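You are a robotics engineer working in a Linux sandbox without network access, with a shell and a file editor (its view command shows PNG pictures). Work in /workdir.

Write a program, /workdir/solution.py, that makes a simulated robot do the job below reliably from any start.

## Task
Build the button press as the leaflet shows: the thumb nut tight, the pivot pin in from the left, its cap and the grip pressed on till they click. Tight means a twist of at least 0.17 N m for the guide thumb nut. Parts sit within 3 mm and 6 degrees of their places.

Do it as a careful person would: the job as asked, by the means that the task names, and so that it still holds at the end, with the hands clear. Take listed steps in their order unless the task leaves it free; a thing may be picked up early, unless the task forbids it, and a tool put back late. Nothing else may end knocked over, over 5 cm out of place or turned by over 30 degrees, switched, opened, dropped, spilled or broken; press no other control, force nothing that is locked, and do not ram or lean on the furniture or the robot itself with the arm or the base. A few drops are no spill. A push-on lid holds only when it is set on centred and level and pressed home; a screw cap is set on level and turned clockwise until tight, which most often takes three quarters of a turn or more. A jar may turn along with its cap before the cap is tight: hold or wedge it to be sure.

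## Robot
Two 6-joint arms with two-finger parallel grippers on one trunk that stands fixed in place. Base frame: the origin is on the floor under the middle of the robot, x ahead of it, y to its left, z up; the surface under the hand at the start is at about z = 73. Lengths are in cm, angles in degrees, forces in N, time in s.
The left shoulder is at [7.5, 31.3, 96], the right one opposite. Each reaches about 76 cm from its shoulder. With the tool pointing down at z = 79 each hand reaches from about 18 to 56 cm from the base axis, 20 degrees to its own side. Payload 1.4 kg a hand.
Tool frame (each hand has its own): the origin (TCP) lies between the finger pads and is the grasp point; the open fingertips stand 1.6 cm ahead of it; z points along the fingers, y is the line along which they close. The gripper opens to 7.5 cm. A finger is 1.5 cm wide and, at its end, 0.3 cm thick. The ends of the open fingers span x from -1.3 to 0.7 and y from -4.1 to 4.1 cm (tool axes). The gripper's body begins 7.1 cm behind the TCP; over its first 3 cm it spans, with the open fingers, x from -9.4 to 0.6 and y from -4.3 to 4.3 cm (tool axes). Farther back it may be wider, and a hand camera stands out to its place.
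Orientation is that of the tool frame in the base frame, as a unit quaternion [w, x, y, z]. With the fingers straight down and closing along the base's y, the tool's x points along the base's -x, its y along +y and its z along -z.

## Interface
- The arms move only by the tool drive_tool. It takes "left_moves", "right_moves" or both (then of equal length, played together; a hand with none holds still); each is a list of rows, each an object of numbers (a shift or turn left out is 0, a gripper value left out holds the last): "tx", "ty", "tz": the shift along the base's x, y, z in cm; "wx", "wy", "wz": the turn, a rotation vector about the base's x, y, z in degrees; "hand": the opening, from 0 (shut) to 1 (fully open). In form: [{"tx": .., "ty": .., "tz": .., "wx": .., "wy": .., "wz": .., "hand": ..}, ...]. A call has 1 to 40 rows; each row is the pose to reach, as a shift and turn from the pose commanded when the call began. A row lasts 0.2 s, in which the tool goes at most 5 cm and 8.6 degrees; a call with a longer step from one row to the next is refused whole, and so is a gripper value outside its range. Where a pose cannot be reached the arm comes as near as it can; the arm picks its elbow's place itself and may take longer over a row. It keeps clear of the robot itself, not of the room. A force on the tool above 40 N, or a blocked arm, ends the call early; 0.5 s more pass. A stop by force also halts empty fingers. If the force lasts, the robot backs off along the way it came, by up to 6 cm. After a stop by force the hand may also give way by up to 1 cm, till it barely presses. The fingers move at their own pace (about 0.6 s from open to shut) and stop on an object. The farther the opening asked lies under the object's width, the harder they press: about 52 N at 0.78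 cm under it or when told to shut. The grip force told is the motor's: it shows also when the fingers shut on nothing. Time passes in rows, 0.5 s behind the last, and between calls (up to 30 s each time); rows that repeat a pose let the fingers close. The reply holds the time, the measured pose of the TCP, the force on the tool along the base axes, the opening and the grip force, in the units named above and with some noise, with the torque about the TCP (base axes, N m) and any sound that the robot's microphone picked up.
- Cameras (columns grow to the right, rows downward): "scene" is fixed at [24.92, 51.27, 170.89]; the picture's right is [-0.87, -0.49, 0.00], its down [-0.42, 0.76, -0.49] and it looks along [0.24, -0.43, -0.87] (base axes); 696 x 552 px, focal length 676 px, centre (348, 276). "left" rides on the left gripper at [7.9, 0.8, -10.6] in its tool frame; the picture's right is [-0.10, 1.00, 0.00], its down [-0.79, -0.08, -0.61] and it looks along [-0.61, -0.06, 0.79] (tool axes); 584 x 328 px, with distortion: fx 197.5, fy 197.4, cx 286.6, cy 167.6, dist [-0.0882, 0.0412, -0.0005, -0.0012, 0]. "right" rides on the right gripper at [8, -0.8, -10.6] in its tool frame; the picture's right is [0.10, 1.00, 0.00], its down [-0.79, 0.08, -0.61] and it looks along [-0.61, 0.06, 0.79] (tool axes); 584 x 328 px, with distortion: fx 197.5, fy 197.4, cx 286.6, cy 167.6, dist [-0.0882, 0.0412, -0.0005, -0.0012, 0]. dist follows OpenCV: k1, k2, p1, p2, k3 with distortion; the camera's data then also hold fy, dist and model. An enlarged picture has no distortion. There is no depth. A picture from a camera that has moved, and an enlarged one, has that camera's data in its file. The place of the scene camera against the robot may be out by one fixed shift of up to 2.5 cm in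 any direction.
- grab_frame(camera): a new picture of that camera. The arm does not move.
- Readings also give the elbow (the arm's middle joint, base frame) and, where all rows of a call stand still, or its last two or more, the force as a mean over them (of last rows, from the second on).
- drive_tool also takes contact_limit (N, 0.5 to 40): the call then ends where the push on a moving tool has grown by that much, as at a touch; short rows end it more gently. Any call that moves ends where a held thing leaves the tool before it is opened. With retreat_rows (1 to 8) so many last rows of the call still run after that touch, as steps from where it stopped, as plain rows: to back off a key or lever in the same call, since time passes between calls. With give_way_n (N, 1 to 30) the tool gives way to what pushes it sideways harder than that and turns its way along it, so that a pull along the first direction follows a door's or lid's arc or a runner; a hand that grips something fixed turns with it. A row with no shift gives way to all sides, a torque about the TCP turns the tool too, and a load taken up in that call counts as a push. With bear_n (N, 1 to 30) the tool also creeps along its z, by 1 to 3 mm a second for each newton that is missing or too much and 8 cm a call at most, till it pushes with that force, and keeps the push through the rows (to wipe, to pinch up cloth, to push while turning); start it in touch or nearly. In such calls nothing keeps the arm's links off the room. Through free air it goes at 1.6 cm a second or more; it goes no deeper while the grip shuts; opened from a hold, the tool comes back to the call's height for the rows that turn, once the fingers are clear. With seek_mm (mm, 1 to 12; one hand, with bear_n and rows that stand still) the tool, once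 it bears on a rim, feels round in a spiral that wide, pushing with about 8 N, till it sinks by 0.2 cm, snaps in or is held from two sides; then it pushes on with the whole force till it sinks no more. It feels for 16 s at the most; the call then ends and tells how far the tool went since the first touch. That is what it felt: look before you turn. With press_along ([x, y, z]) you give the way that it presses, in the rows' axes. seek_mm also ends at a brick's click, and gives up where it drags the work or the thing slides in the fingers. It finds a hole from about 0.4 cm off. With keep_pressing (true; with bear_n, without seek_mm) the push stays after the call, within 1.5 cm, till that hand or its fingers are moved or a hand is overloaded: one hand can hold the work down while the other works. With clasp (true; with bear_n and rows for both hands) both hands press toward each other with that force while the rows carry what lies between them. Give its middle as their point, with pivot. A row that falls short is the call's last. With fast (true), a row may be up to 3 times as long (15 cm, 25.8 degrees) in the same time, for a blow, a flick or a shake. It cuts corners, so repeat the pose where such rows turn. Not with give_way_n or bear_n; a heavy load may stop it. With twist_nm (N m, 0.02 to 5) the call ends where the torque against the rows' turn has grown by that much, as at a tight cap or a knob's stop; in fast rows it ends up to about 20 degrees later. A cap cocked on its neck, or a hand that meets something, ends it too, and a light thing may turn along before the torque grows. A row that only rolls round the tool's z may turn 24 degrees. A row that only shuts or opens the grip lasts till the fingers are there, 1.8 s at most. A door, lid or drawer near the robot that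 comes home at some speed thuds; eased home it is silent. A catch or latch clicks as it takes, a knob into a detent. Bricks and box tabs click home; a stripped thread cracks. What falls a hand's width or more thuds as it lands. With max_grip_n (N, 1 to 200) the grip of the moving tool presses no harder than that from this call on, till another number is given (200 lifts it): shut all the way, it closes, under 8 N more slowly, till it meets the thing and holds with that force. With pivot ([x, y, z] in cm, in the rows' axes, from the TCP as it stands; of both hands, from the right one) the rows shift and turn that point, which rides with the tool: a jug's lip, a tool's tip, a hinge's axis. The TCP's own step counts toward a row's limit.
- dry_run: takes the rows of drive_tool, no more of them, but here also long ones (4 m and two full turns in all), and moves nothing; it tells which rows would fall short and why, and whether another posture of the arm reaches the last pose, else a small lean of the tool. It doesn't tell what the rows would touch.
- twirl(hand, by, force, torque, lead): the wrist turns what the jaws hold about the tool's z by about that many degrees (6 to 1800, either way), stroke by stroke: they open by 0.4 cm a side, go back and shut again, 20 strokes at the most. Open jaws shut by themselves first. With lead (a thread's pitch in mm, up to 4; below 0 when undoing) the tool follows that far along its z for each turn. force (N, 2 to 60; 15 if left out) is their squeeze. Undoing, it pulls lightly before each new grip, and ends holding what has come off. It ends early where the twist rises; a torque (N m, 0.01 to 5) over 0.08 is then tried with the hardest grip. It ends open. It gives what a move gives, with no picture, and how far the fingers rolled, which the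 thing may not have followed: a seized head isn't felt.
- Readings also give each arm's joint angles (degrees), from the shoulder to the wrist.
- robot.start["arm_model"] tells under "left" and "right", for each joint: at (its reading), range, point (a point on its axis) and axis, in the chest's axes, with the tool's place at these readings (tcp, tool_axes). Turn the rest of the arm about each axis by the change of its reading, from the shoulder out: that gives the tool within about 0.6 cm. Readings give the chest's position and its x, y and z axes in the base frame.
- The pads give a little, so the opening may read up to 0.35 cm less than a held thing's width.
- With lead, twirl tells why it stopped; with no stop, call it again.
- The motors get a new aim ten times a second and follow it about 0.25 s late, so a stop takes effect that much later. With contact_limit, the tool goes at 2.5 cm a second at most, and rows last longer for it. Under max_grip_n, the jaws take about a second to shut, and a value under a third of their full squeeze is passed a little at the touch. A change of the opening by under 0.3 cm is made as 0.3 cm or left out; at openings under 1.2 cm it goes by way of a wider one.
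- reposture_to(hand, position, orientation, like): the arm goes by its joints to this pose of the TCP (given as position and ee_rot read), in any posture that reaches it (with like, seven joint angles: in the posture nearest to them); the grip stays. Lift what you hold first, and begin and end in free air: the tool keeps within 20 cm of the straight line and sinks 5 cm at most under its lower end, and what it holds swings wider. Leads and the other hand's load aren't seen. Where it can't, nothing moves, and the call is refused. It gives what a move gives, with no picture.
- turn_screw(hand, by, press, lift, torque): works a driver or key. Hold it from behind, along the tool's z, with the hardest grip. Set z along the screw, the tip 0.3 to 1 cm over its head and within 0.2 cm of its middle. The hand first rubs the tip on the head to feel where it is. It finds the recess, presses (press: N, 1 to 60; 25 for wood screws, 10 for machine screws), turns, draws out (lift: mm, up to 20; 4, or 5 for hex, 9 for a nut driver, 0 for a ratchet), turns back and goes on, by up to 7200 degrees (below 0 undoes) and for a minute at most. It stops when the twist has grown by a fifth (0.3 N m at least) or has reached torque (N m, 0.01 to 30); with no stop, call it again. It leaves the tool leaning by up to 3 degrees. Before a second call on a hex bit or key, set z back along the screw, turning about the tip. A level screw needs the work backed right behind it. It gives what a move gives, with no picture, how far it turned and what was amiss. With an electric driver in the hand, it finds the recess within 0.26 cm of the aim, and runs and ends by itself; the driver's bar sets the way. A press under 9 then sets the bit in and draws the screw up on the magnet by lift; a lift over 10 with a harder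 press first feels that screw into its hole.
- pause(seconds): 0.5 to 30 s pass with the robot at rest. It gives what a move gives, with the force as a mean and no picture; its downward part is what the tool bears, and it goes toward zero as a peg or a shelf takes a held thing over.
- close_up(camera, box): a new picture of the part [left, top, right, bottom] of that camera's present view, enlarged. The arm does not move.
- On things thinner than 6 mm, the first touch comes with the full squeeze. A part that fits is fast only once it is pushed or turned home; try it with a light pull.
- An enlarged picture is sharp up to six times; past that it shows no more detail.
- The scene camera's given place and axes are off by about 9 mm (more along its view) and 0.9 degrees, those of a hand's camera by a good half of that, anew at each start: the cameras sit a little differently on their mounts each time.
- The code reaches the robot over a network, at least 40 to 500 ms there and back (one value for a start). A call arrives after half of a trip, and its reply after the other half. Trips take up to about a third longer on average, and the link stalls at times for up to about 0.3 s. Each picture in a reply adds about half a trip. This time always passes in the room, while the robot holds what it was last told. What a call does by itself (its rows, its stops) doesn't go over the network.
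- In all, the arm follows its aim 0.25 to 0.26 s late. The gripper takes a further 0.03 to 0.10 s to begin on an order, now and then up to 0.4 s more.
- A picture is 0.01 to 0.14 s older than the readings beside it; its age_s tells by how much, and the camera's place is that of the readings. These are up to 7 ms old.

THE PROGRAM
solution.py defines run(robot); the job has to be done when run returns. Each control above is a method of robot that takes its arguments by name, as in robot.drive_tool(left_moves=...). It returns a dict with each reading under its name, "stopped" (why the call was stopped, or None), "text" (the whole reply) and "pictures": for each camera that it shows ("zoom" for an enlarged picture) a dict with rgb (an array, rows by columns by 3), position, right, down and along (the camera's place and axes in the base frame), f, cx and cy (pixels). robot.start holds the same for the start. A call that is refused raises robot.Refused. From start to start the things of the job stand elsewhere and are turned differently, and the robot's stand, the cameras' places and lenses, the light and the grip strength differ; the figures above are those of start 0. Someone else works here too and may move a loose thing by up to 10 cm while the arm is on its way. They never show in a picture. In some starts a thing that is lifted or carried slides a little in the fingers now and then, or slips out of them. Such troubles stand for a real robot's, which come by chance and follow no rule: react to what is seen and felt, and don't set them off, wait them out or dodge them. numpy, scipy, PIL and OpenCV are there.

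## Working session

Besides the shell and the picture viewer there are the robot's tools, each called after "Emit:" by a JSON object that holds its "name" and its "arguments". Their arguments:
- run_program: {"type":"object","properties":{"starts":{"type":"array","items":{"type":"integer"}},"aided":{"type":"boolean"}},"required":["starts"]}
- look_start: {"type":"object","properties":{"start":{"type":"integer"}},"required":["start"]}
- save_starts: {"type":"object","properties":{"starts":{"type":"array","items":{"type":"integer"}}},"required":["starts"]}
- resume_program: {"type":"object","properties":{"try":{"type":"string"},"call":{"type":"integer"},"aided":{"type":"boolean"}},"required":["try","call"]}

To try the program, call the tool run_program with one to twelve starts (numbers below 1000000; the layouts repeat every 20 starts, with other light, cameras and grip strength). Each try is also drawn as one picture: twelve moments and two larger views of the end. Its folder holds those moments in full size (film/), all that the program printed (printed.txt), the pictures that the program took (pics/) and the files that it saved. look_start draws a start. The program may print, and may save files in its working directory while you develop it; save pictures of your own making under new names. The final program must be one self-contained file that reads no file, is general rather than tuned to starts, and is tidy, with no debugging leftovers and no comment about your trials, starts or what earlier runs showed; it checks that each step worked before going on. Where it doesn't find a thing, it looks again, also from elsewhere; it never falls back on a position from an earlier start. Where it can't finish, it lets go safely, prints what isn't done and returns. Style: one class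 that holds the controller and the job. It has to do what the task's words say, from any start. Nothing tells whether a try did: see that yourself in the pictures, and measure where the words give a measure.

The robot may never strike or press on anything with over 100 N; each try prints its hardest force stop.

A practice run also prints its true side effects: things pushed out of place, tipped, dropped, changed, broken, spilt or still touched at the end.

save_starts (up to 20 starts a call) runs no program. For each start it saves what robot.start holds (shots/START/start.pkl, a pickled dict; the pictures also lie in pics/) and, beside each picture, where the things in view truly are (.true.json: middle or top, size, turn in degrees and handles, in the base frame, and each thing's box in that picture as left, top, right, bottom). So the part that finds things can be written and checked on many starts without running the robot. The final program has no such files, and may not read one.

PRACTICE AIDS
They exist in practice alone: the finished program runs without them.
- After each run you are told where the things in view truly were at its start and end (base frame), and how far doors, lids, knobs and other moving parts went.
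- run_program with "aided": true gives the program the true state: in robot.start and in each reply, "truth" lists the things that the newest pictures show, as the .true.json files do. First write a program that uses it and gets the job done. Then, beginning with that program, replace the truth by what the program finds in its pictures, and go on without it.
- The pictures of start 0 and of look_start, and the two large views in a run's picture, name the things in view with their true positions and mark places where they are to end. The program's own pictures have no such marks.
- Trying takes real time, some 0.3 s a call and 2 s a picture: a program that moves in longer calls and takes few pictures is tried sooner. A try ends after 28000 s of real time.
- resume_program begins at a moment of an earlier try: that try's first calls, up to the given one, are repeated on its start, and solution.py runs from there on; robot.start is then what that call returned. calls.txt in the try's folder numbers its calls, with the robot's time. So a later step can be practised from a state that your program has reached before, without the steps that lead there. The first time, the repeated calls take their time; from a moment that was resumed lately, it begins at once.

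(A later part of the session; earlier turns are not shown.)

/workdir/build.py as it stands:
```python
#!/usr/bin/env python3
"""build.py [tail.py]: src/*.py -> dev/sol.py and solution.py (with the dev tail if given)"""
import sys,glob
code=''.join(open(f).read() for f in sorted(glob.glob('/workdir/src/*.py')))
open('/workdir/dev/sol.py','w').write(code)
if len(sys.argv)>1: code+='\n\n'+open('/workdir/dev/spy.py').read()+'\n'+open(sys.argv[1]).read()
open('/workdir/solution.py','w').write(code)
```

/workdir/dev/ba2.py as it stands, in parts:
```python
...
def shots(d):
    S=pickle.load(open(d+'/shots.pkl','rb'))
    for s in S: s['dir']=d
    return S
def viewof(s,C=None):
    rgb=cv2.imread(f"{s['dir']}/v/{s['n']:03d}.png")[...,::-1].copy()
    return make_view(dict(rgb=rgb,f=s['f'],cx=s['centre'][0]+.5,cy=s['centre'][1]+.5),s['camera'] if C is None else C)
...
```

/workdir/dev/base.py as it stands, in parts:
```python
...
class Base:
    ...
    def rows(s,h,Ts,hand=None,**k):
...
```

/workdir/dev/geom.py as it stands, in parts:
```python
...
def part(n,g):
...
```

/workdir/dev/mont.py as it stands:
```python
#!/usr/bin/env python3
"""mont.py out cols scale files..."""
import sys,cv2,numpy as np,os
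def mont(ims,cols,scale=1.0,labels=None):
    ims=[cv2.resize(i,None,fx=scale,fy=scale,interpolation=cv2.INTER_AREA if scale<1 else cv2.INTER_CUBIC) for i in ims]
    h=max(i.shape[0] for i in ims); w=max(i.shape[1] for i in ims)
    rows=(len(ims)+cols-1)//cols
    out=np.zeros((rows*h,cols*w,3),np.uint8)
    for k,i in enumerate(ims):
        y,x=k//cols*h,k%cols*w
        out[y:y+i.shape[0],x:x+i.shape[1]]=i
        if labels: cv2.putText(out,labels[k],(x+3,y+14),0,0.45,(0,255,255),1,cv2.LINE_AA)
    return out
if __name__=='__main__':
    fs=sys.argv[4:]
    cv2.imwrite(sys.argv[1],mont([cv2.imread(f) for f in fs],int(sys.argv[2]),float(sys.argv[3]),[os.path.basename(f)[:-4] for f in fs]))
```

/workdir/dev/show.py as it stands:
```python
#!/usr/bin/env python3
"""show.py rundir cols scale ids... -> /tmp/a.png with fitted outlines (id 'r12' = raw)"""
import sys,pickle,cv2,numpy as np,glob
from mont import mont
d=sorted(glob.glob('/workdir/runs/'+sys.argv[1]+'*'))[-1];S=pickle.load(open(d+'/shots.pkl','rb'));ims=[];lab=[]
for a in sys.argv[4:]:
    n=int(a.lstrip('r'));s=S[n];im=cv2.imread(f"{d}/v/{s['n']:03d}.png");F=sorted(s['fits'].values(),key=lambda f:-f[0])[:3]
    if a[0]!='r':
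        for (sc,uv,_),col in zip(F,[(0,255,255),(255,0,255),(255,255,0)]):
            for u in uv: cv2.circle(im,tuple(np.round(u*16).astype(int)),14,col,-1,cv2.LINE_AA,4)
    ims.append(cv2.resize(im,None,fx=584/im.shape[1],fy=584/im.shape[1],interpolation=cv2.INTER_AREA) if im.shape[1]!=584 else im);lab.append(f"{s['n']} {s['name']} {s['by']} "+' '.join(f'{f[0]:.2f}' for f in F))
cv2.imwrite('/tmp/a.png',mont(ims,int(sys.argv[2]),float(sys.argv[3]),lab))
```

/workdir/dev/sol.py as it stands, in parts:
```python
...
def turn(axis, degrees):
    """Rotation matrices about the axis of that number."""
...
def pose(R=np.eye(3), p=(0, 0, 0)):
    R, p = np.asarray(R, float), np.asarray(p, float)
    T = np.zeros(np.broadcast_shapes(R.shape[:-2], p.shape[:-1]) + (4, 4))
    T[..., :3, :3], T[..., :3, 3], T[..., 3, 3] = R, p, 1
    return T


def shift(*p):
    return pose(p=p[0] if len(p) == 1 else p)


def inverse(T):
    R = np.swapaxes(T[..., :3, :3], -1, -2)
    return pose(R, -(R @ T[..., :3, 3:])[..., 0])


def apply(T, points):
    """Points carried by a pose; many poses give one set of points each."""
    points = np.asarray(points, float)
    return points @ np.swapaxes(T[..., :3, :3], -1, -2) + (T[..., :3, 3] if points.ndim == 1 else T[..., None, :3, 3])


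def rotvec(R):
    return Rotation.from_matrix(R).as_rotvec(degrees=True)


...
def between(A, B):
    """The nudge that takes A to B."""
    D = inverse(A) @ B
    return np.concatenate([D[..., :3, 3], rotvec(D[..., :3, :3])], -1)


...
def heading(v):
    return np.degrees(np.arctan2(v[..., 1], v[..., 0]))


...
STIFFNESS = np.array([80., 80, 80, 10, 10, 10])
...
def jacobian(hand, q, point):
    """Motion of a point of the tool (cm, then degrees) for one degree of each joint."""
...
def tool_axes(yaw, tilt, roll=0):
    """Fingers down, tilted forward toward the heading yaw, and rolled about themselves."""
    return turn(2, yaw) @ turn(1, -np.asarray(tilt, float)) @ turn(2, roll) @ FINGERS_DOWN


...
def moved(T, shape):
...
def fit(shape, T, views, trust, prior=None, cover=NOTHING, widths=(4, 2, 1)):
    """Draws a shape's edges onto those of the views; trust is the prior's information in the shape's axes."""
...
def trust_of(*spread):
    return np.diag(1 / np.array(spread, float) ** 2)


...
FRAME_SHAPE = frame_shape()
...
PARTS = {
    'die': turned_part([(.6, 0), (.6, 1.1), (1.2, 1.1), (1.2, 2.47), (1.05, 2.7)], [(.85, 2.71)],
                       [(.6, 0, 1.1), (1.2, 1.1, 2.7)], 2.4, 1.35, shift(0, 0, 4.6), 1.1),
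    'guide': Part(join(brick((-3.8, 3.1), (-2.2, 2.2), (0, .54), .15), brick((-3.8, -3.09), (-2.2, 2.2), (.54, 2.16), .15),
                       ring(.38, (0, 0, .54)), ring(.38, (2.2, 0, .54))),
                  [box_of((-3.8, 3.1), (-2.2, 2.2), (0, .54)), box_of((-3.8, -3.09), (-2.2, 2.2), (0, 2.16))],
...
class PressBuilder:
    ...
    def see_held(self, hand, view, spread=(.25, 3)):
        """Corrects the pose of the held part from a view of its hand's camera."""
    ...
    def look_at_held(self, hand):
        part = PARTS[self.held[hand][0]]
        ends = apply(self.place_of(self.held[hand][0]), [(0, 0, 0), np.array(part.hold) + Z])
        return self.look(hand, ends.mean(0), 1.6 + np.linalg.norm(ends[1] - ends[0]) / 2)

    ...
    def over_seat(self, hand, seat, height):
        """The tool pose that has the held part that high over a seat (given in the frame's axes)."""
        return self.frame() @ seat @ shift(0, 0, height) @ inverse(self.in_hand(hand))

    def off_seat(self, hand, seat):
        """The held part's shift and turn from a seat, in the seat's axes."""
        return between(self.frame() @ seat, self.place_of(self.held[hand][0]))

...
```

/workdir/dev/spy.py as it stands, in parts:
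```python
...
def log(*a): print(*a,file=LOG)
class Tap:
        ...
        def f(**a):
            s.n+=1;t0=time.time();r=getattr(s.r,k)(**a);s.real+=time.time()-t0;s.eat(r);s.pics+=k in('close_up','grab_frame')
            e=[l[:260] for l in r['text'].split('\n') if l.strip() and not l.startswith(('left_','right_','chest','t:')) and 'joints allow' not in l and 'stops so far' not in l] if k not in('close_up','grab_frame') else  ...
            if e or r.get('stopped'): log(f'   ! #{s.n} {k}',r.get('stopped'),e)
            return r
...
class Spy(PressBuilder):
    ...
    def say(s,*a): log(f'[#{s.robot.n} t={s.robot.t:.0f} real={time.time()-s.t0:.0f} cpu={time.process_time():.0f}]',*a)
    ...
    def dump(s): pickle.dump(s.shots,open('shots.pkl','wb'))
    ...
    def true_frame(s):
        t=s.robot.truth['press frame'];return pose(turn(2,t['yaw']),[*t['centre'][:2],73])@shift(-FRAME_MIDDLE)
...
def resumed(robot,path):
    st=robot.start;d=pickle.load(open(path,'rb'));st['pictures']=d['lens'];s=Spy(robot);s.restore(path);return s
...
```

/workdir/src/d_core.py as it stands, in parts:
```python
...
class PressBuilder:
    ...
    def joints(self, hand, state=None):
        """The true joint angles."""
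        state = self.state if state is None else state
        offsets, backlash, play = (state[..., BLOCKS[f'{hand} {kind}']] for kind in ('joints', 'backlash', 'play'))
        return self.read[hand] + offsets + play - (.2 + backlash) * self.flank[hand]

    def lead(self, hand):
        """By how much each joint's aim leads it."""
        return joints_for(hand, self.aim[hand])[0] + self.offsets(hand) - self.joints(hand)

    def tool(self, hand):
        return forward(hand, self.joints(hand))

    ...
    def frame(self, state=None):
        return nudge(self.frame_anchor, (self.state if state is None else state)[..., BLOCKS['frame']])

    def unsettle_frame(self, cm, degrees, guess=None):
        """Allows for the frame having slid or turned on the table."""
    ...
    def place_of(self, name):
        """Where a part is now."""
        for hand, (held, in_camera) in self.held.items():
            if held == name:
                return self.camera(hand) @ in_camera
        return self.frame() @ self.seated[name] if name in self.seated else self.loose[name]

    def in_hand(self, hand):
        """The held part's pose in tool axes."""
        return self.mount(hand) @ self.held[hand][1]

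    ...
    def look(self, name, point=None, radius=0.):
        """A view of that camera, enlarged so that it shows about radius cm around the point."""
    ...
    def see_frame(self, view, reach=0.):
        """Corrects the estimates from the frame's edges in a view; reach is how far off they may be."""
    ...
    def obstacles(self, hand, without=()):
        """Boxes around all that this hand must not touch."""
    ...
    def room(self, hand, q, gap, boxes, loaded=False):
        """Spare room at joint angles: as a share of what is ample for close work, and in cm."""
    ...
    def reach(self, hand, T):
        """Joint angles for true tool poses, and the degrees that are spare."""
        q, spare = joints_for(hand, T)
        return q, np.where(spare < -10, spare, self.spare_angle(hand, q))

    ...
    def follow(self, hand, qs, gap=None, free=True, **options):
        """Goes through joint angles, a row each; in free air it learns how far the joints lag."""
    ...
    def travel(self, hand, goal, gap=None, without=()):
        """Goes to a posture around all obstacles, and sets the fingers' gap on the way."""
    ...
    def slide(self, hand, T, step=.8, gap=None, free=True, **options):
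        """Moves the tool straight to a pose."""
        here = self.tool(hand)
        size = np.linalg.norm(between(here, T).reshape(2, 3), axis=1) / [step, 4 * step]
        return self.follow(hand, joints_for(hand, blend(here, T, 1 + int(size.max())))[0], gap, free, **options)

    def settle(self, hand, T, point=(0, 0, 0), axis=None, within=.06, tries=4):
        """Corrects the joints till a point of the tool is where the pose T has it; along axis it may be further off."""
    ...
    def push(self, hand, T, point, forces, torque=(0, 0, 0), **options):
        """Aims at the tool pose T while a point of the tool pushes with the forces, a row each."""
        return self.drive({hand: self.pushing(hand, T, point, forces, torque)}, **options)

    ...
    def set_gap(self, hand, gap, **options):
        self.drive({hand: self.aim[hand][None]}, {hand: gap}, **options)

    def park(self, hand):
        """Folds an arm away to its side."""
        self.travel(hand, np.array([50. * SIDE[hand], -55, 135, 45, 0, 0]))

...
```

View /tmp/a.png

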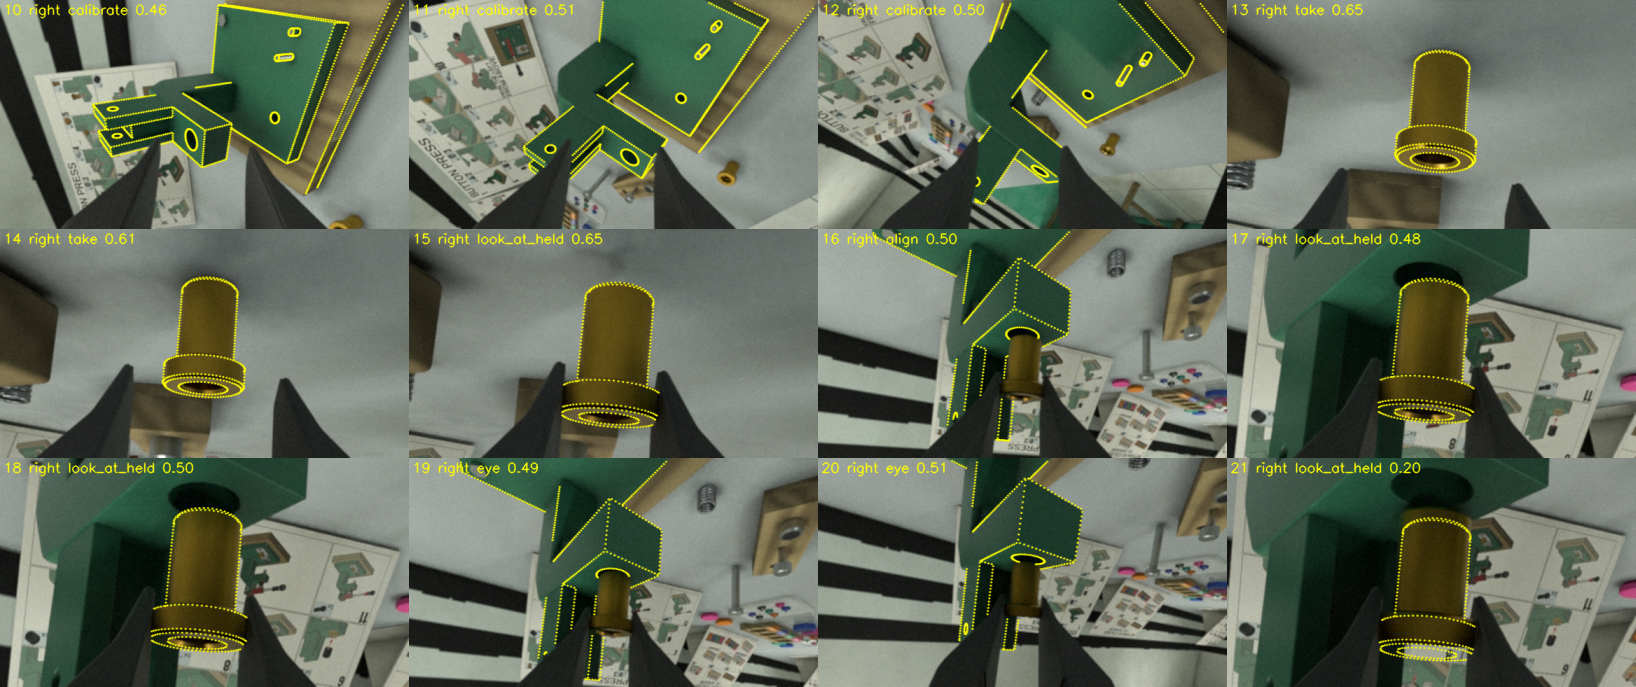

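```bash
cd /workdir; cat > dev/t5.py <<'EOF'
def run(robot):
    s=resumed(robot,'/workdir/runs/016_start12/cp/hover.pkl')
    try:
        name='bush';part=PARTS[name];h='right';D=part.depth
        P0=s.place_of(name);seat=part.seat@pose(turn(2,heading((inverse(s.frame())@P0)[:3,0])))
        def eye():
            s.see_frame(s.look(h,apply(s.frame()@seat,(0,0,D)),7));return s.off_seat(h,seat)
        spin=heading((inverse(s.in_hand(h)))[:3,2]);log('spin',spin)
        for k in range(18):
            mode=['fwd','side','back'][k%3];t0=s.robot.t
            s.see_held(h,s.look_at_held(h),(.15,2));P=s.in_hand(h)[:3,3]
            S=seat@pose(turn(2,spin+dict(fwd=0,side=90,back=180)[mode]));A=(s.frame()@S)[:3,:3];back=inverse(seat)@S
            off=np.r_[s.random.normal(size=2)*.12,0]
            def at(x,z,tilt): return s.over_seat(h,S@shift(off+[x,0,D+z])@pose(turn(1,tilt))@inverse(back),0)
            s.slide(h,at(-.3,.5,10),.5);e0=s.off_seat(h,seat)
            keys=np.array([[-.3,.4,10,0,0],[-.3,0,10,0,-3],[-.3,0,10,0,-3.5],[0,-.1,10,3.5,-3.5],[0,-.1,10,3.5,-3.5],[0,-.3,-2,1.5,-3.5],[0,-.5,0,0,-3.5]])
            marks=np.cumsum([0,3,1,4,1,7,3]);rows=np.array([np.interp(np.arange(1,marks[-1]+1),marks,c) for c in keys.T]).T
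            s.push(h,np.array([at(*r[:3]) for r in rows]),P,np.c_[rows[:,3],0*rows[:,3],rows[:,4]]@A.T)
            z=s.off_seat(h,seat);e=eye();s.say('TRIAL',mode,e[2]<D-.3,off[:2],e0[:3],z[:3],e)
            s.slide(h,s.over_seat(h,seat,D+.7),.4,free=False);s.follow(h,s.joints(h)[None],free=False)
    finally: s.dump()
EOF
python build.py dev/t5.py
```

```text
(no output)
```

Emit:
{"name": "resume_program", "arguments": {"try": "016_start12", "call": 45, "aided": true}}

```text
start 12: the program ran to its end; ended at 271 s after 108 calls; force stops 0; side effects: press bush is still touched; picture: runs/017_start12/film.png
truly, at the start (base frame, cm): press frame middle [54.0, -9.7, 85.1], turned -91.0 degrees; lower die middle [47.6, 16.0, 76.4], turned -117.0 degrees; guide bush middle [38.1, 2.4, 74.8], turned 161.0 degrees; return spring middle [53.1, 6.9, 74.2], turned -116.0 degrees; press ram middle [59.6, 26.8, 78.0], turned 88.0 degrees; press lever middle [41.1, -35.8, 74.0], turned -2.0 degrees; pivot pin middle [50.1, 20.9, 77.0], turned -117.0 degrees; edge guide middle [59.1, -28.4, 74.1], turned 142.0 degrees; pivot cap middle [42.8, -23.5, 73.8], turned -103.0 degrees; lever grip middle [51.7, -53.9, 74.4], turned -112.0 degrees; guide thumb nut middle [58.4, -36.2, 73.9], turned -70.0 degrees; die block middle [50.1, 20.9, 74.6], turned -117.0 degrees; pink coat button middle [61.2, 53.2, 74.2], turned 146.0 degrees; blue coat button middle [61.3, 57.5, 74.2], turned -82.0 degrees
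truly, at the end (base frame, cm): press frame middle [54.0, -9.7, 85.1], turned -91.0 degrees; lower die middle [47.6, 16.0, 76.4], turned -117.0 degrees; guide bush middle [50.0, -7.9, 93.0], turned 133.0 degrees; return spring middle [53.1, 6.9, 74.2], turned -116.0 degrees; press ram middle [59.6, 26.8, 78.0], turned 88.0 degrees; press lever middle [41.1, -35.8, 74.0], turned -2.0 degrees; pivot pin middle [50.1, 20.9, 77.0], turned -117.0 degrees; edge guide middle [59.1, -28.4, 74.1], turned 142.0 degrees; pivot cap middle [42.8, -23.5, 73.8], turned -103.0 degrees; lever grip middle [51.7, -53.9, 74.4], turned -112.0 degrees; guide thumb nut middle [58.4, -36.2, 73.9], turned -70.0 degrees; die block middle [50.1, 20.9, 74.6], turned -117.0 degrees; leaflet middle [86.1, 15.8, 86.3], turned -74.0 degrees
```

```bash
cd /workdir; d=$(ls -d runs/* | tail -1); grep -E 'TRIAL|held|!|spin' $d/log.txt | cut -c1-200
```

```text
spin 58.98511542367187
   v0 held True 0.51 [-0.02  0.    0.03] [-0.   -0.02  0.  ]
[#49 t=105 real=8 cpu=1] TRIAL fwd True [0.07 0.03] [-0.23 -0.48  3.24] [-0.12 -0.19  1.26] [-0.1  -0.21  1.13 -0.83  0.03 -0.07]
   v2 held True 0.52 [ 0.02 -0.02 -0.03] [ 0.21  0.2  -0.21]
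[#55 t=114 real=20 cpu=1] TRIAL side True [ 0.21 -0.22] [-0.03 -0.28  2.84] [-0.2  -0.35  1.57] [-0.13 -0.28  1.55 -1.33  1.04  0.17]
   v4 held True 0.52 [-0. -0.  0.] [ 0.03 -0.25 -0.03]
[#61 t=124 real=31 cpu=1] TRIAL back True [-0.06  0.09] [-0.21  0.01  2.76] [-0.07 -0.56  1.07] [-0.18 -0.36  1.02 -1.85  1.33  0.37]
   v6 held True 0.57 [-0.07 -0.01  0.07] [ 0.03 -2.13  0.  ]
[#67 t=134 real=42 cpu=1] TRIAL fwd True [0.03 0.11] [-0.09 -0.35  3.36] [-0.31 -0.19  1.21] [-0.13 -0.26  1.13 -1.16  0.47  0.07]
   v8 held True 0.52 [ 0.02 -0.   -0.02] [ 0.02  0.5  -0.03]
[#73 t=144 real=52 cpu=1] TRIAL side True [-0.01  0.05] [ 0.43 -0.44  3.17] [-0.22 -0.36  1.9 ] [-0.14 -0.3   1.86 -0.74  1.    0.5 ]
   v10 held True 0.54 [-0.01 -0.01  0.02] [ 0.11 -0.13 -0.1 ]
[#79 t=154 real=61 cpu=2] TRIAL back True [0.05 0.09] [0.04 0.37 3.23] [-0.22 -0.57  1.35] [-0.24 -0.44  1.28 -1.97  1.43  0.48]
   v12 held True 0.57 [-0.18 -0.01  0.16] [ 0.16 -3.89 -0.11]
[#85 t=164 real=70 cpu=2] TRIAL fwd False [0.07 0.03] [-0.01 -0.09  3.48] [0.33 0.7  2.99] [ 0.46  0.67  2.97  1.67 -1.32  0.14]
   v14 held True 0.54 [ 0.01  0.   -0.03] [-0.04  0.24  0.03]
[#91 t=173 real=77 cpu=2] TRIAL side True [0.07 0.13] [ 0.32 -0.05  3.52] [-0.16 -0.39  2.14] [-0.14 -0.28  2.08 -0.44  0.64  0.29]
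   v16 held True 0.56 [ 0.   -0.01 -0.01] [ 0.07 -0.   -0.06]
[#97 t=182 real=85 cpu=2] TRIAL back True [-0.04 -0.1 ] [-0.1   0.29  3.21] [-0.45 -0.52  1.14] [-0.29 -0.49  1.04 -2.24  1.49  0.15]
   v18 held True 0.38 [-0.09 -0.03  0.22] [ 0.38 -1.98 -0.3 ]
[#103 t=192 real=94 cpu=3] TRIAL fwd False [ 0.15 -0.1 ] [-0.15 -0.29  3.34] [0.36 0.64 2.93] [ 0.39  0.64  2.88  1.3  -0.88  0.39]
   v20 held True 0.40 [-0.23  0.01  0.01] [-0.35 -2.11  0.26]
[#109 t=201 real=102 cpu=3] TRIAL side True [0.06 0.27] [ 0.21 -0.52  3.35] [-0.24 -0.29  1.99] [-0.13 -0.25  1.92 -0.27  0.6   0.26]
   v22 held True 0.63 [-0.03 -0.    0.01] [ 0.24 -2.78 -0.16]
[#115 t=210 real=111 cpu=3] TRIAL back True [0.06 0.07] [0.1  0.22 3.37] [-0.3  -0.44  1.13] [-0.21 -0.37  1.04 -1.86  1.18  0.15]
   v24 held True 0.60 [-0.15  0.    0.09] [-0.01 -3.04 -0.  ]
[#121 t=220 real=121 cpu=3] TRIAL fwd False [ 0.27 -0.06] [ 0.04 -0.38  3.51] [0.57 1.05 3.06] [ 0.59  1.11  3.01  2.02 -1.09 -0.01]
   v26 held True 0.59 [ 0.   -0.   -0.02] [ 0.03  0.04 -0.02]
[#127 t=230 real=130 cpu=4] TRIAL side True [0.03 0.13] [0.25 0.06 3.06] [-0.31 -0.27  1.85] [-0.14 -0.23  1.76 -0.7   0.46  0.32]
   v28 held True 0.60 [-0.01 -0.01 -0.  ] [ 0.08 -0.19 -0.04]
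[#133 t=239 real=139 cpu=4] TRIAL back True [0.09 0.04] [0.22 0.18 3.01] [-0.32 -0.42  1.19] [-0.19 -0.35  1.04 -1.95  1.3   0.03]
   v30 held True 0.63 [-0.12 -0.    0.06] [ 0.02 -2.52 -0.02]
[#139 t=249 real=150 cpu=4] TRIAL fwd True [-0.26 -0.05] [-0.14 -0.39  3.52] [-0.06 -0.24  1.82] [-0.09 -0.13  1.71 -0.42 -0.37  0.6 ]
   v32 held True 0.58 [ 0.09 -0.01 -0.05] [ 0.13  1.92 -0.06]
[#145 t=258 real=161 cpu=4] TRIAL side True [0.05 0.04] [ 0.15 -0.08  3.22] [-0.24 -0.31  1.91] [-0.12 -0.24  1.85 -0.44  0.77  0.39]
   v34 held True 0.62 [ 0.01 -0.   -0.01] [ 0.08 -0.01 -0.04]
[#151 t=268 real=171 cpu=5] TRIAL back True [-0.04  0.05] [0.08 0.28 3.59] [-0.11 -0.39  1.39] [-0.12 -0.26  1.29 -1.63  1.28  0.27]
```

```bash
cd /workdir/dev; cat ba2.py; cat > /tmp/x.py <<'EOF'
import sys;sys.path.insert(0,'/workdir/dev')
from ba2 import *
np.set_printoptions(precision=2,suppress=True)
S=shots('017')
part=PARTS['bush']
for n in (1,3,5,7,9,11,15,21,27,31,33):
    s=S[n];v=viewof(s);F=v['camera']@max(s['fits'].values(),key=lambda f:f[0])[2]
    T=v['camera']@s['held']['right'][1]
    m=fit(part.shape,T,[v],trust_of(1,1,1,5,5,.01),None,moved(F,FRAME_SHAPE))
    print(n,round(m.score,2),m.count,apply(inverse(F)@T,(0,0,1.5)),apply(inverse(F)@m.pose,(0,0,1.5)),rotvec((inverse(F)@m.pose)[:3,:3])[:2],'eye',(inverse(F)@v['camera'])[:3,3])
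EOF
python /tmp/x.py; python show.py 017 3 1 r3 3 2
```

```text
from sol import *
import pickle,glob
from scipy.spatial import cKDTree
np.set_printoptions(precision=2,suppress=True,linewidth=170)
def shots(d):
    S=pickle.load(open(d+'/shots.pkl','rb'))
    for s in S: s['dir']=d
    return S
def viewof(s,C=None):
    rgb=cv2.imread(f"{s['dir']}/v/{s['n']:03d}.png")[...,::-1].copy()
    return make_view(dict(rgb=rgb,f=s['f'],cx=s['centre'][0]+.5,cy=s['centre'][1]+.5),s['camera'] if C is None else C)
def bundle(par,free,groups,widths=(3,2,1.5,1,1,1),ps=.3):
    """groups: dict(T,sigma,items=[(view,build,cover)])"""
    par=dict(par);p0=dict(par);n=len(free)
    for g in groups: g.setdefault('prior',g['T'].copy())
    for w in widths:
        N=n+6*len(groups);H=np.zeros((N,N));G=np.zeros(N);cache={}
        H[:n,:n]=np.eye(n)/ps**2;G[:n]=[(p0[k]-par[k])/ps**2 for k in free]
        for gi,g in enumerate(groups):
            T=g['T'];idx=np.r_[:n,n+6*gi:n+6*gi+6];W=1/np.asarray(g['sigma'],float)**2
            H[idx[n:],idx[n:]]+=W;G[idx[n:]]-=W*between(g['prior'],T);s=[]
            for v,build,cover in g['items']:
                if build not in cache: cache[build]=build(par),[build({**par,k:par[k]+1e-4}) for k in free]
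                m,ms=cache[build];E=outline(m,T,v,cover)
                if len(E)<5: continue
                eye=apply(inverse(T),v['camera'][:3,3]);A=contour(m,eye);ii=cKDTree(A).query(E)[1]
                uv,nn=pixels_of(v,T,E);off,st=crossings(v,uv,nn,int(2.5*w+2));like=st*np.exp(-.5*(off/w)**2);k=like.argmax(1);i=np.arange(len(k));e,like=off[i,k],like[i,k]
                M=inverse(v['camera'])@T;c=apply(M,E[:,:3]);Jt=(np.c_[nn,-(nn*c[:,:2]).sum(1)/c[:,2]]*v['f']/c[:,2:])@M[:3,:3];Jp=[]
                for mm in ms:
                    B=contour(mm,eye);jj=ii if len(B)==len(A) else cKDTree(B).query(E)[1]
                    Jp.append((np.clip((B[jj,:3]-E[:,:3])/1e-4,-2,2)*Jt).sum(1))
                J=np.c_[np.array(Jp).T.reshape(len(E),n),Jt,np.radians(np.cross(E[:,:3],Jt))];wt=like/w**2*.3
                H[np.ix_(idx,idx)]+=J.T@(J*wt[:,None]);G[idx]+=J.T@(wt*e);s+=list(like)
            g['score']=np.mean(s) if s else 0
        d=np.linalg.solve(H,G)
        for k,x in zip(free,d): par[k]+=x
        for gi,g in enumerate(groups): g['T']=nudge(g['T'],d[n+6*gi:n+6*gi+6])
    sd=np.sqrt(np.diag(np.linalg.inv(H)))
    print(' '.join(f'{k}={par[k]:.3f}({s:.3f})' for k,s in zip(free,sd)));print('scores',np.array([g['score'] for g in groups])[:30])
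    return par
def overlay(v,m,T,cover=NOTHING):
    im=v['rgb'][...,::-1].copy()
    for u in project(v,apply(T,outline(m,T,v,cover)[:,:3])): cv2.circle(im,tuple(np.round(u*16).astype(int)),12,(0,255,255),-1,cv2.LINE_AA,4)
    return imTraceback (most recent call last):
  File "/tmp/x.py", line 4, in <module>
    S=shots('017')
  File "/workdir/dev/ba2.py", line 6, in shots
    S=pickle.load(open(d+'/shots.pkl','rb'))
                  ~~~~^^^^^^^^^^^^^^^^^^^^^
FileNotFoundError: [Errno 2] No such file or directory: '017/shots.pkl'
```

View /tmp/a.png

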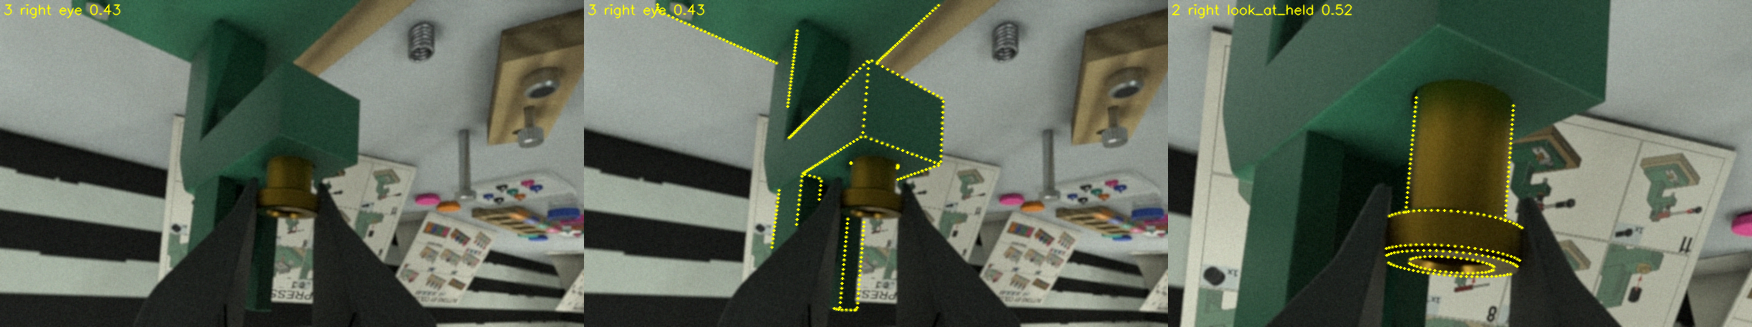

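```bash
cd /workdir/dev; sed -i "s#^    S=pickle.load(open(d+'/shots.pkl','rb'))#    d=sorted(glob.glob('/workdir/runs/'+d.split('/')[-1]+'*'))[-1];S=pickle.load(open(d+'/shots.pkl','rb'))#" ba2.py; python /tmp/x.py
```

```text
1 0.4 202 [ 0.08 -0.17 17.23] [-0.08  0.11 17.17] [-1.23 -1.43] eye [  7.02 -11.11  21.85]
3 0.4 209 [ 0.11 -0.17 17.63] [-0.12  0.25 17.52] [-1.41 -0.91] eye [  7.12 -10.97  22.38]
5 0.36 204 [ 0.12 -0.22 17.09] [ 0.02 -0.14 17.05] [-1.01  0.48] eye [  7.13 -10.92  22.06]
7 0.38 202 [ 0.12 -0.19 17.23] [ 0.03 -0.09 17.16] [-3.38 -0.76] eye [  7.03 -10.88  22.44]
9 0.39 225 [ 0.18 -0.24 17.98] [ 0.11 -0.16 17.93] [-2.28 -0.17] eye [  7.28 -10.85  23.04]
11 0.39 228 [ 0.22 -0.35 17.37] [ 0.07 -0.15 17.3 ] [0.02 0.28] eye [  7.25 -10.87  22.77]
15 0.39 243 [ 0.16 -0.22 18.19] [-0.07  0.2  18.02] [-1.23 -0.36] eye [  7.15 -10.69  23.99]
21 0.47 240 [ 0.13 -0.17 18.01] [-0.07  0.14 17.86] [ 2.76 -0.26] eye [  7.03 -10.52  24.66]
27 0.46 240 [ 0.09 -0.15 17.84] [-0.06  0.09 17.7 ] [-0.46 -0.53] eye [ 6.62 -9.85 25.77]
31 0.47 234 [-0.01 -0.09 17.77] [-0.2   0.24 17.53] [-1.46 -1.39] eye [ 6.38 -9.61 26.11]
33 0.43 240 [ 0.14 -0.18 17.95] [-0.06  0.14 17.77] [0.2  0.03] eye [ 6.73 -9.76 25.98]
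```

```bash
cd /workdir; cat > dev/t6.py <<'EOF'
def run(robot):
    s=resumed(robot,'/workdir/runs/016_start12/cp/cal.pkl');h='right'
    def truth():
        s.look('scene');t=s.robot.truth['press frame'];return t['centre'],t['yaw'],t.get('tilt')
    def wrench(P):
        q=s.read[h];J=jacobian(h,q,P);J[:3]=np.degrees(J[:3])/100;tau=STIFFNESS*np.radians(s.lead(h)-s.lag[h].mean(0))
        return np.linalg.solve(J.T,tau),tau
    def grab(G,gap):
        T=s.frame()@G;s.travel(h,s.reach(h,T@shift(0,0,-5))[0],gap);s.see_frame(s.look(h,T[:3,3],10));T=s.frame()@G
        s.slide(h,T,1.);s.settle(h,T,within=.2);s.set_gap(h,0,max_grip_n=200);s.say('grabbed',s.gap[h],s.joints(h),truth());s.look(h)
    def release():
        s.follow(h,s.joints(h)[None],free=False);s.follow(h,s.joints(h)[None],free=False);s.set_gap(h,7.5);s.unsettle_frame(1,4,s.true_frame());s.slide(h,s.tool(h)@shift(0,0,-5),1.)
        s.see_frame(s.look(h,s.tool(h)[:3,3],12),3)
    try:
        G=pose(tool_axes(90,20),(0,5.5,21.5));log(s.reach(h,s.frame()@G));grab(G,7.);T0=s.tool(h);c=apply(s.frame(),(1,5,0));last=0
        for a in range(8,49,8):
            Ts=np.array([shift(c)@pose(turn(2,b))@shift(-c)@T0 for b in np.linspace(last,a,5)[1:]]);last=a
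            s.push(h,Ts,(0,0,0),np.zeros((4,3)));s.say('twist',a,between(T0,s.tool(h)),*wrench((0,0,0)),s.gap[h],truth(),s.reply['right_torque'])
        s.look(h);release()
        G=pose(tool_axes(90,45),(0,-.3,16.2));log(s.reach(h,s.frame()@G));grab(G,7.);T0=s.tool(h)
        for F in (10,15,20,25,30,35):
            T=shift(-1,0,0)@s.tool(h);T[:3,:3]=T0[:3,:3];T[2,3]=T0[2,3]
            ok=s.push(h,T,(0,0,0),np.outer([F-3,F,F],-X));s.say('pull',F,s.tool(h)[:3,3]-T0[:3,3],between(T0,s.tool(h))[3:],*wrench((0,0,0)),s.gap[h],truth(),s.reply['right_ft_force'])
            if not ok or T0[0,3]-s.tool(h)[0,3]>6: break
        s.look(h);release();s.park(h);s.say(truth())
    finally: s.dump()
EOF
python build.py dev/t6.py
```

```text
(no output)
```

Emit:
{"name": "resume_program", "arguments": {"try": "016_start12", "call": 28, "aided": true}}

```text
start 12: the program crashed; ended at 86 s after 13 calls; force stops 1, the hardest at 44 N; side effects: press frame is still touched; picture: runs/018_start12/film.png
truly, at the start (base frame, cm): press frame middle [54.0, -9.7, 85.1], turned -91.0 degrees; lower die middle [47.6, 16.0, 76.4], turned -117.0 degrees; guide bush middle [38.1, 2.4, 74.8], turned 161.0 degrees; return spring middle [53.1, 6.9, 74.2], turned -116.0 degrees; press ram middle [59.6, 26.8, 78.0], turned 88.0 degrees; press lever middle [41.1, -35.8, 74.0], turned -2.0 degrees; pivot pin middle [50.1, 20.9, 77.0], turned -117.0 degrees; edge guide middle [59.1, -28.4, 74.1], turned 142.0 degrees; pivot cap middle [42.8, -23.5, 73.8], turned -103.0 degrees; lever grip middle [51.7, -53.9, 74.4], turned -112.0 degrees; guide thumb nut middle [58.4, -36.2, 73.9], turned -70.0 degrees; die block middle [50.1, 20.9, 74.6], turned -117.0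 degrees; pink coat button middle [61.2, 53.2, 74.2], turned 146.0 degrees; blue coat button middle [61.3, 57.5, 74.2], turned -82.0 degrees
truly, at the end (base frame, cm): press frame middle [53.9, -9.7, 85.1], turned -90.0 degrees; lower die middle [47.6, 16.0, 76.4], turned -117.0 degrees; guide bush middle [38.1, 2.4, 74.8], turned 161.0 degrees; return spring middle [53.1, 6.9, 74.2], turned -116.0 degrees; press ram middle [59.6, 26.8, 78.0], turned 88.0 degrees; press lever middle [41.1, -35.8, 74.0], turned -2.0 degrees; pivot pin middle [50.1, 20.9, 77.0], turned -117.0 degrees; edge guide middle [59.1, -28.4, 74.1], turned 142.0 degrees; pivot cap middle [42.8, -23.5, 73.8], turned -103.0 degrees; lever grip middle [51.7, -53.9, 74.4], turned -112.0 degrees; guide thumb nut middle [58.4, -36.2, 73.9], turned -70.0 degrees; die block middle [50.1, 20.9, 74.6], turned -117.0 degrees; leaflet middle [86.1, 15.8, 86.3], turned -74.0 degrees
Traceback (most recent call last):
  File "solution.py", line 1351, in run
    s.push(h,Ts,(0,0,0),np.zeros((4,3)));s.say('twist',a,between(T0,s.tool(h)),*wrench((0,0,0)),s.gap[h],truth(),s.reply['right_torque'])
                                                                                                                 ~~~~~~~^^^^^^^^^^^^^^^^
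KeyError: 'right_torque'
```

```bash
cd /workdir; d=$(ls -d runs/* | tail -1); cat $d/log.txt | cut -c1-260
```

```text
(array([ 23.15,  65.27,  13.76,  82.9 ,  -8.38, -24.09]), array(-30.3))
   v0 right frame ok 0.50 [ 0.57 -1.02 -0.88 -1.46 -0.48 -0.14]
   ! #33 drive_tool stopped in row 4 (right hand): the arm was blocked (hand on something outside); the commanded pose is now the measured one ['stopped in row 4 (right hand): the arm was blocked (hand on something outside); the commanded pose is now the measu
   ! #34 drive_tool stopped in row 4 (right hand): the force on the tool passed its limit at 44 N (the readings are from after the stop); the commanded pose is now the measured one ['stopped in row 4 (right hand): the force on the tool passed its limit at 44 N
   ! #36 drive_tool stopped in row 1 (right hand): the arm was blocked (hand on something outside); the commanded pose is now the measured one ['stopped in row 1 (right hand): the arm was blocked (hand on something outside); the commanded pose is now the measu
   settle 5.398 in 4
[#38 t=84 real=9 cpu=1] grabbed 3.95 [ 23.78  67.88  14.11  85.68  -6.6  -25.21] ([53.9, -9.7, 85.1], -90.0, 0)
```

```bash
cd /workdir; python - <<'EOF'
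t=open('dev/t6.py').read()
t=t.replace("G=pose(tool_axes(90,20),(0,5.5,21.5));log(s.reach(h,s.frame()@G));grab(G,7.)","grab(pick((0,5.5,21.5),20),7.)")
t=t.replace("G=pose(tool_axes(90,45),(0,-.3,16.2));log(s.reach(h,s.frame()@G));grab(G,7.)","grab(pick((0,-.3,16.2),45),7.)")
t=t.replace(",s.reply['right_torque']","").replace(",s.reply['right_ft_force']","")
t=t.replace("    def release():","""    def pick(p,low):
        for t in range(low,95,5):
            G=pose(tool_axes(90,t),p);q,sp=s.reach(h,s.frame()@G)
            if sp>12: log(t,q,sp,s.room(h,q,7.,s.obstacles(h)));return G
    def release():""")
open('dev/t6.py','w').write(t)
EOF
python build.py dev/t6.py
```

```text
(no output)
```

Emit:
{"name": "resume_program", "arguments": {"try": "016_start12", "call": 28, "aided": true}}

```text
start 12: the program ran to its end; ended at 121 s after 48 calls; force stops 0; side effects: none; picture: runs/019_start12/film.png
truly, at the start (base frame, cm): press frame middle [54.0, -9.7, 85.1], turned -91.0 degrees; lower die middle [47.6, 16.0, 76.4], turned -117.0 degrees; guide bush middle [38.1, 2.4, 74.8], turned 161.0 degrees; return spring middle [53.1, 6.9, 74.2], turned -116.0 degrees; press ram middle [59.6, 26.8, 78.0], turned 88.0 degrees; press lever middle [41.1, -35.8, 74.0], turned -2.0 degrees; pivot pin middle [50.1, 20.9, 77.0], turned -117.0 degrees; edge guide middle [59.1, -28.4, 74.1], turned 142.0 degrees; pivot cap middle [42.8, -23.5, 73.8], turned -103.0 degrees; lever grip middle [51.7, -53.9, 74.4], turned -112.0 degrees; guide thumb nut middle [58.4, -36.2, 73.9], turned -70.0 degrees; die block middle [50.1, 20.9, 74.6], turned -117.0 degrees; pink coat button middle [61.2, 53.2, 74.2], turned 146.0 degrees; blue coat button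 middle [61.3, 57.5, 74.2], turned -82.0 degrees
truly, at the end (base frame, cm): press frame middle [52.3, -11.7, 85.1], turned -56.0 degrees; lower die middle [47.6, 16.0, 76.4], turned -117.0 degrees; guide bush middle [38.1, 2.4, 74.8], turned 161.0 degrees; return spring middle [53.1, 6.9, 74.2], turned -116.0 degrees; press ram middle [59.6, 26.8, 78.0], turned 88.0 degrees; press lever middle [41.1, -35.8, 74.0], turned -2.0 degrees; pivot pin middle [50.1, 20.9, 77.0], turned -117.0 degrees; edge guide middle [59.1, -28.4, 74.1], turned 142.0 degrees; pivot cap middle [42.8, -23.5, 73.8], turned -103.0 degrees; lever grip middle [51.7, -53.9, 74.4], turned -112.0 degrees; guide thumb nut middle [58.4, -36.2, 73.9], turned -70.0 degrees
```

```bash
cd /workdir; d=$(ls -d runs/* | tail -1); cat $d/log.txt | cut -c1-260
```

```text
40 [ 26.08  39.4   65.18  39.12 -17.71 -22.51] 16.753317857406905 (np.float64(0.41851723988850925), np.float64(0.6277758598327638))
   v0 right frame ok 0.51 [ 0.2  -0.08 -0.14 -0.24  0.16 -0.17]
   settle 0.144 in 0
[#34 t=77 real=5 cpu=1] grabbed 3.74 [ 25.94  39.27  65.45  39.11 -17.69 -22.19] ([54.0, -9.7, 85.1], -91.0, 0)
[#37 t=79 real=8 cpu=1] twist 8 [ 0.06 -0.02 -0.09 -1.65 -0.37 -0.89] [-11.16 -11.08  -5.74   2.13  -3.51   2.24] [-0.86 -0.76  1.4  -0.23  0.67  1.03] 3.74 ([53.9, -9.8, 85.1], -90.0, 0)
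[#39 t=80 real=10 cpu=1] twist 16 [ 0.15 -0.28 -0.07 -6.43  0.22 -6.18] [-10.3   -8.93  -5.11   1.77  -3.19   1.9 ] [-0.33 -0.68  1.27 -0.23  0.67  1.13] 3.81 ([54.0, -10.1, 85.1], -85.0, 0)
[#41 t=82 real=12 cpu=1] twist 24 [  0.25  -0.48  -0.14 -11.04   0.49 -11.97] [-4.94 -5.79 -2.9   1.14 -1.66  1.66] [-0.16 -0.32  0.69 -0.17  0.75  1.16] 3.88 ([54.1, -10.4, 85.1], -79.0, 0)
[#43 t=84 real=14 cpu=1] twist 32 [  0.49  -0.51  -0.18 -15.78   0.92 -18.29] [-0.57 -4.22 -0.98  0.77 -0.43  1.63] [-0.32 -0.13  0.18 -0.11  0.82  1.16] 3.95 ([54.1, -10.6, 85.1], -72.0, 0)
[#45 t=86 real=16 cpu=1] twist 40 [  0.73  -0.69  -0.29 -20.32   1.35 -24.39] [ 9.25 -0.78  2.75 -0.22  2.15  1.96] [-0.37  0.48 -0.89 -0.03  0.91  1.19] 3.95 ([54.1, -11.0, 85.1], -65.0, 0)
[#47 t=87 real=18 cpu=1] twist 48 [  1.02  -1.08  -0.4  -25.48   2.4  -31.22] [10.04  0.48  2.65 -0.36  2.26  1.92] [ 0.07  0.66 -0.96 -0.14  0.86  1.06] 3.95 ([54.2, -11.4, 85.1], -56.0, 0)
   v10 right frame ok 0.56 [ 1.64  0.39 -0.29 -0.3   0.11 -1.54]
45 [ 17.28  21.16 109.14   5.8   10.7   10.81] 38.71412257399397 (np.float64(1.8191447623788495), np.float64(1.3199987602233887))
   v11 right frame ok 0.53 [ 0.01  0.1  -0.05 -0.07 -0.02  0.07]
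   settle 0.074 in 2
[#61 t=103 real=28 cpu=2] grabbed 3.95 [ 17.4   21.17 109.42   5.3   10.74  10.94] ([54.2, -11.5, 85.1], -56.0, 0)
[#64 t=105 real=30 cpu=2] pull 10 [-0.53 -0.1   0.03] [ 0.03 -0.38  0.31] [-18.12  -1.06  -0.25   0.28  -1.66  -0.48] [ 2.22 -0.22  4.09  1.96  0.59 -0.22] 3.95 ([54.0, -11.6, 85.1], -56.0, 0)
[#66 t=106 real=32 cpu=2] pull 15 [-1.3  -0.19 -0.06] [-0.33 -0.25  0.13] [-18.78   0.34   0.6   -0.15  -0.71  -0.38] [ 3.01  0.47  4.93  2.92  0.87 -0.38] 3.95 ([53.3, -11.7, 85.1], -56.0, 0)
   ! #67 drive_tool stopped in row 3 (right hand): the arm was blocked; the commanded pose is now the measured one ['stopped in row 3 (right hand): the arm was blocked; the commanded pose is now the measured one']
[#68 t=109 real=34 cpu=2] pull 20 [-2.05 -0.08  0.06] [-0.27 -0.4  -0.04] [-0.88 -0.75 -0.65  0.19 -0.25 -0.02] [-0.18  0.07  0.28  0.01  0.   -0.01] 3.95 ([52.3, -11.7, 85.1], -56.0, 0)
   v18 right frame ok 0.56 [ 1.68  0.51 -0.07 -0.14  0.01 -1.46]
[#76 t=121 real=42 cpu=2] ([52.3, -11.7, 85.1], -56.0, 0)
```

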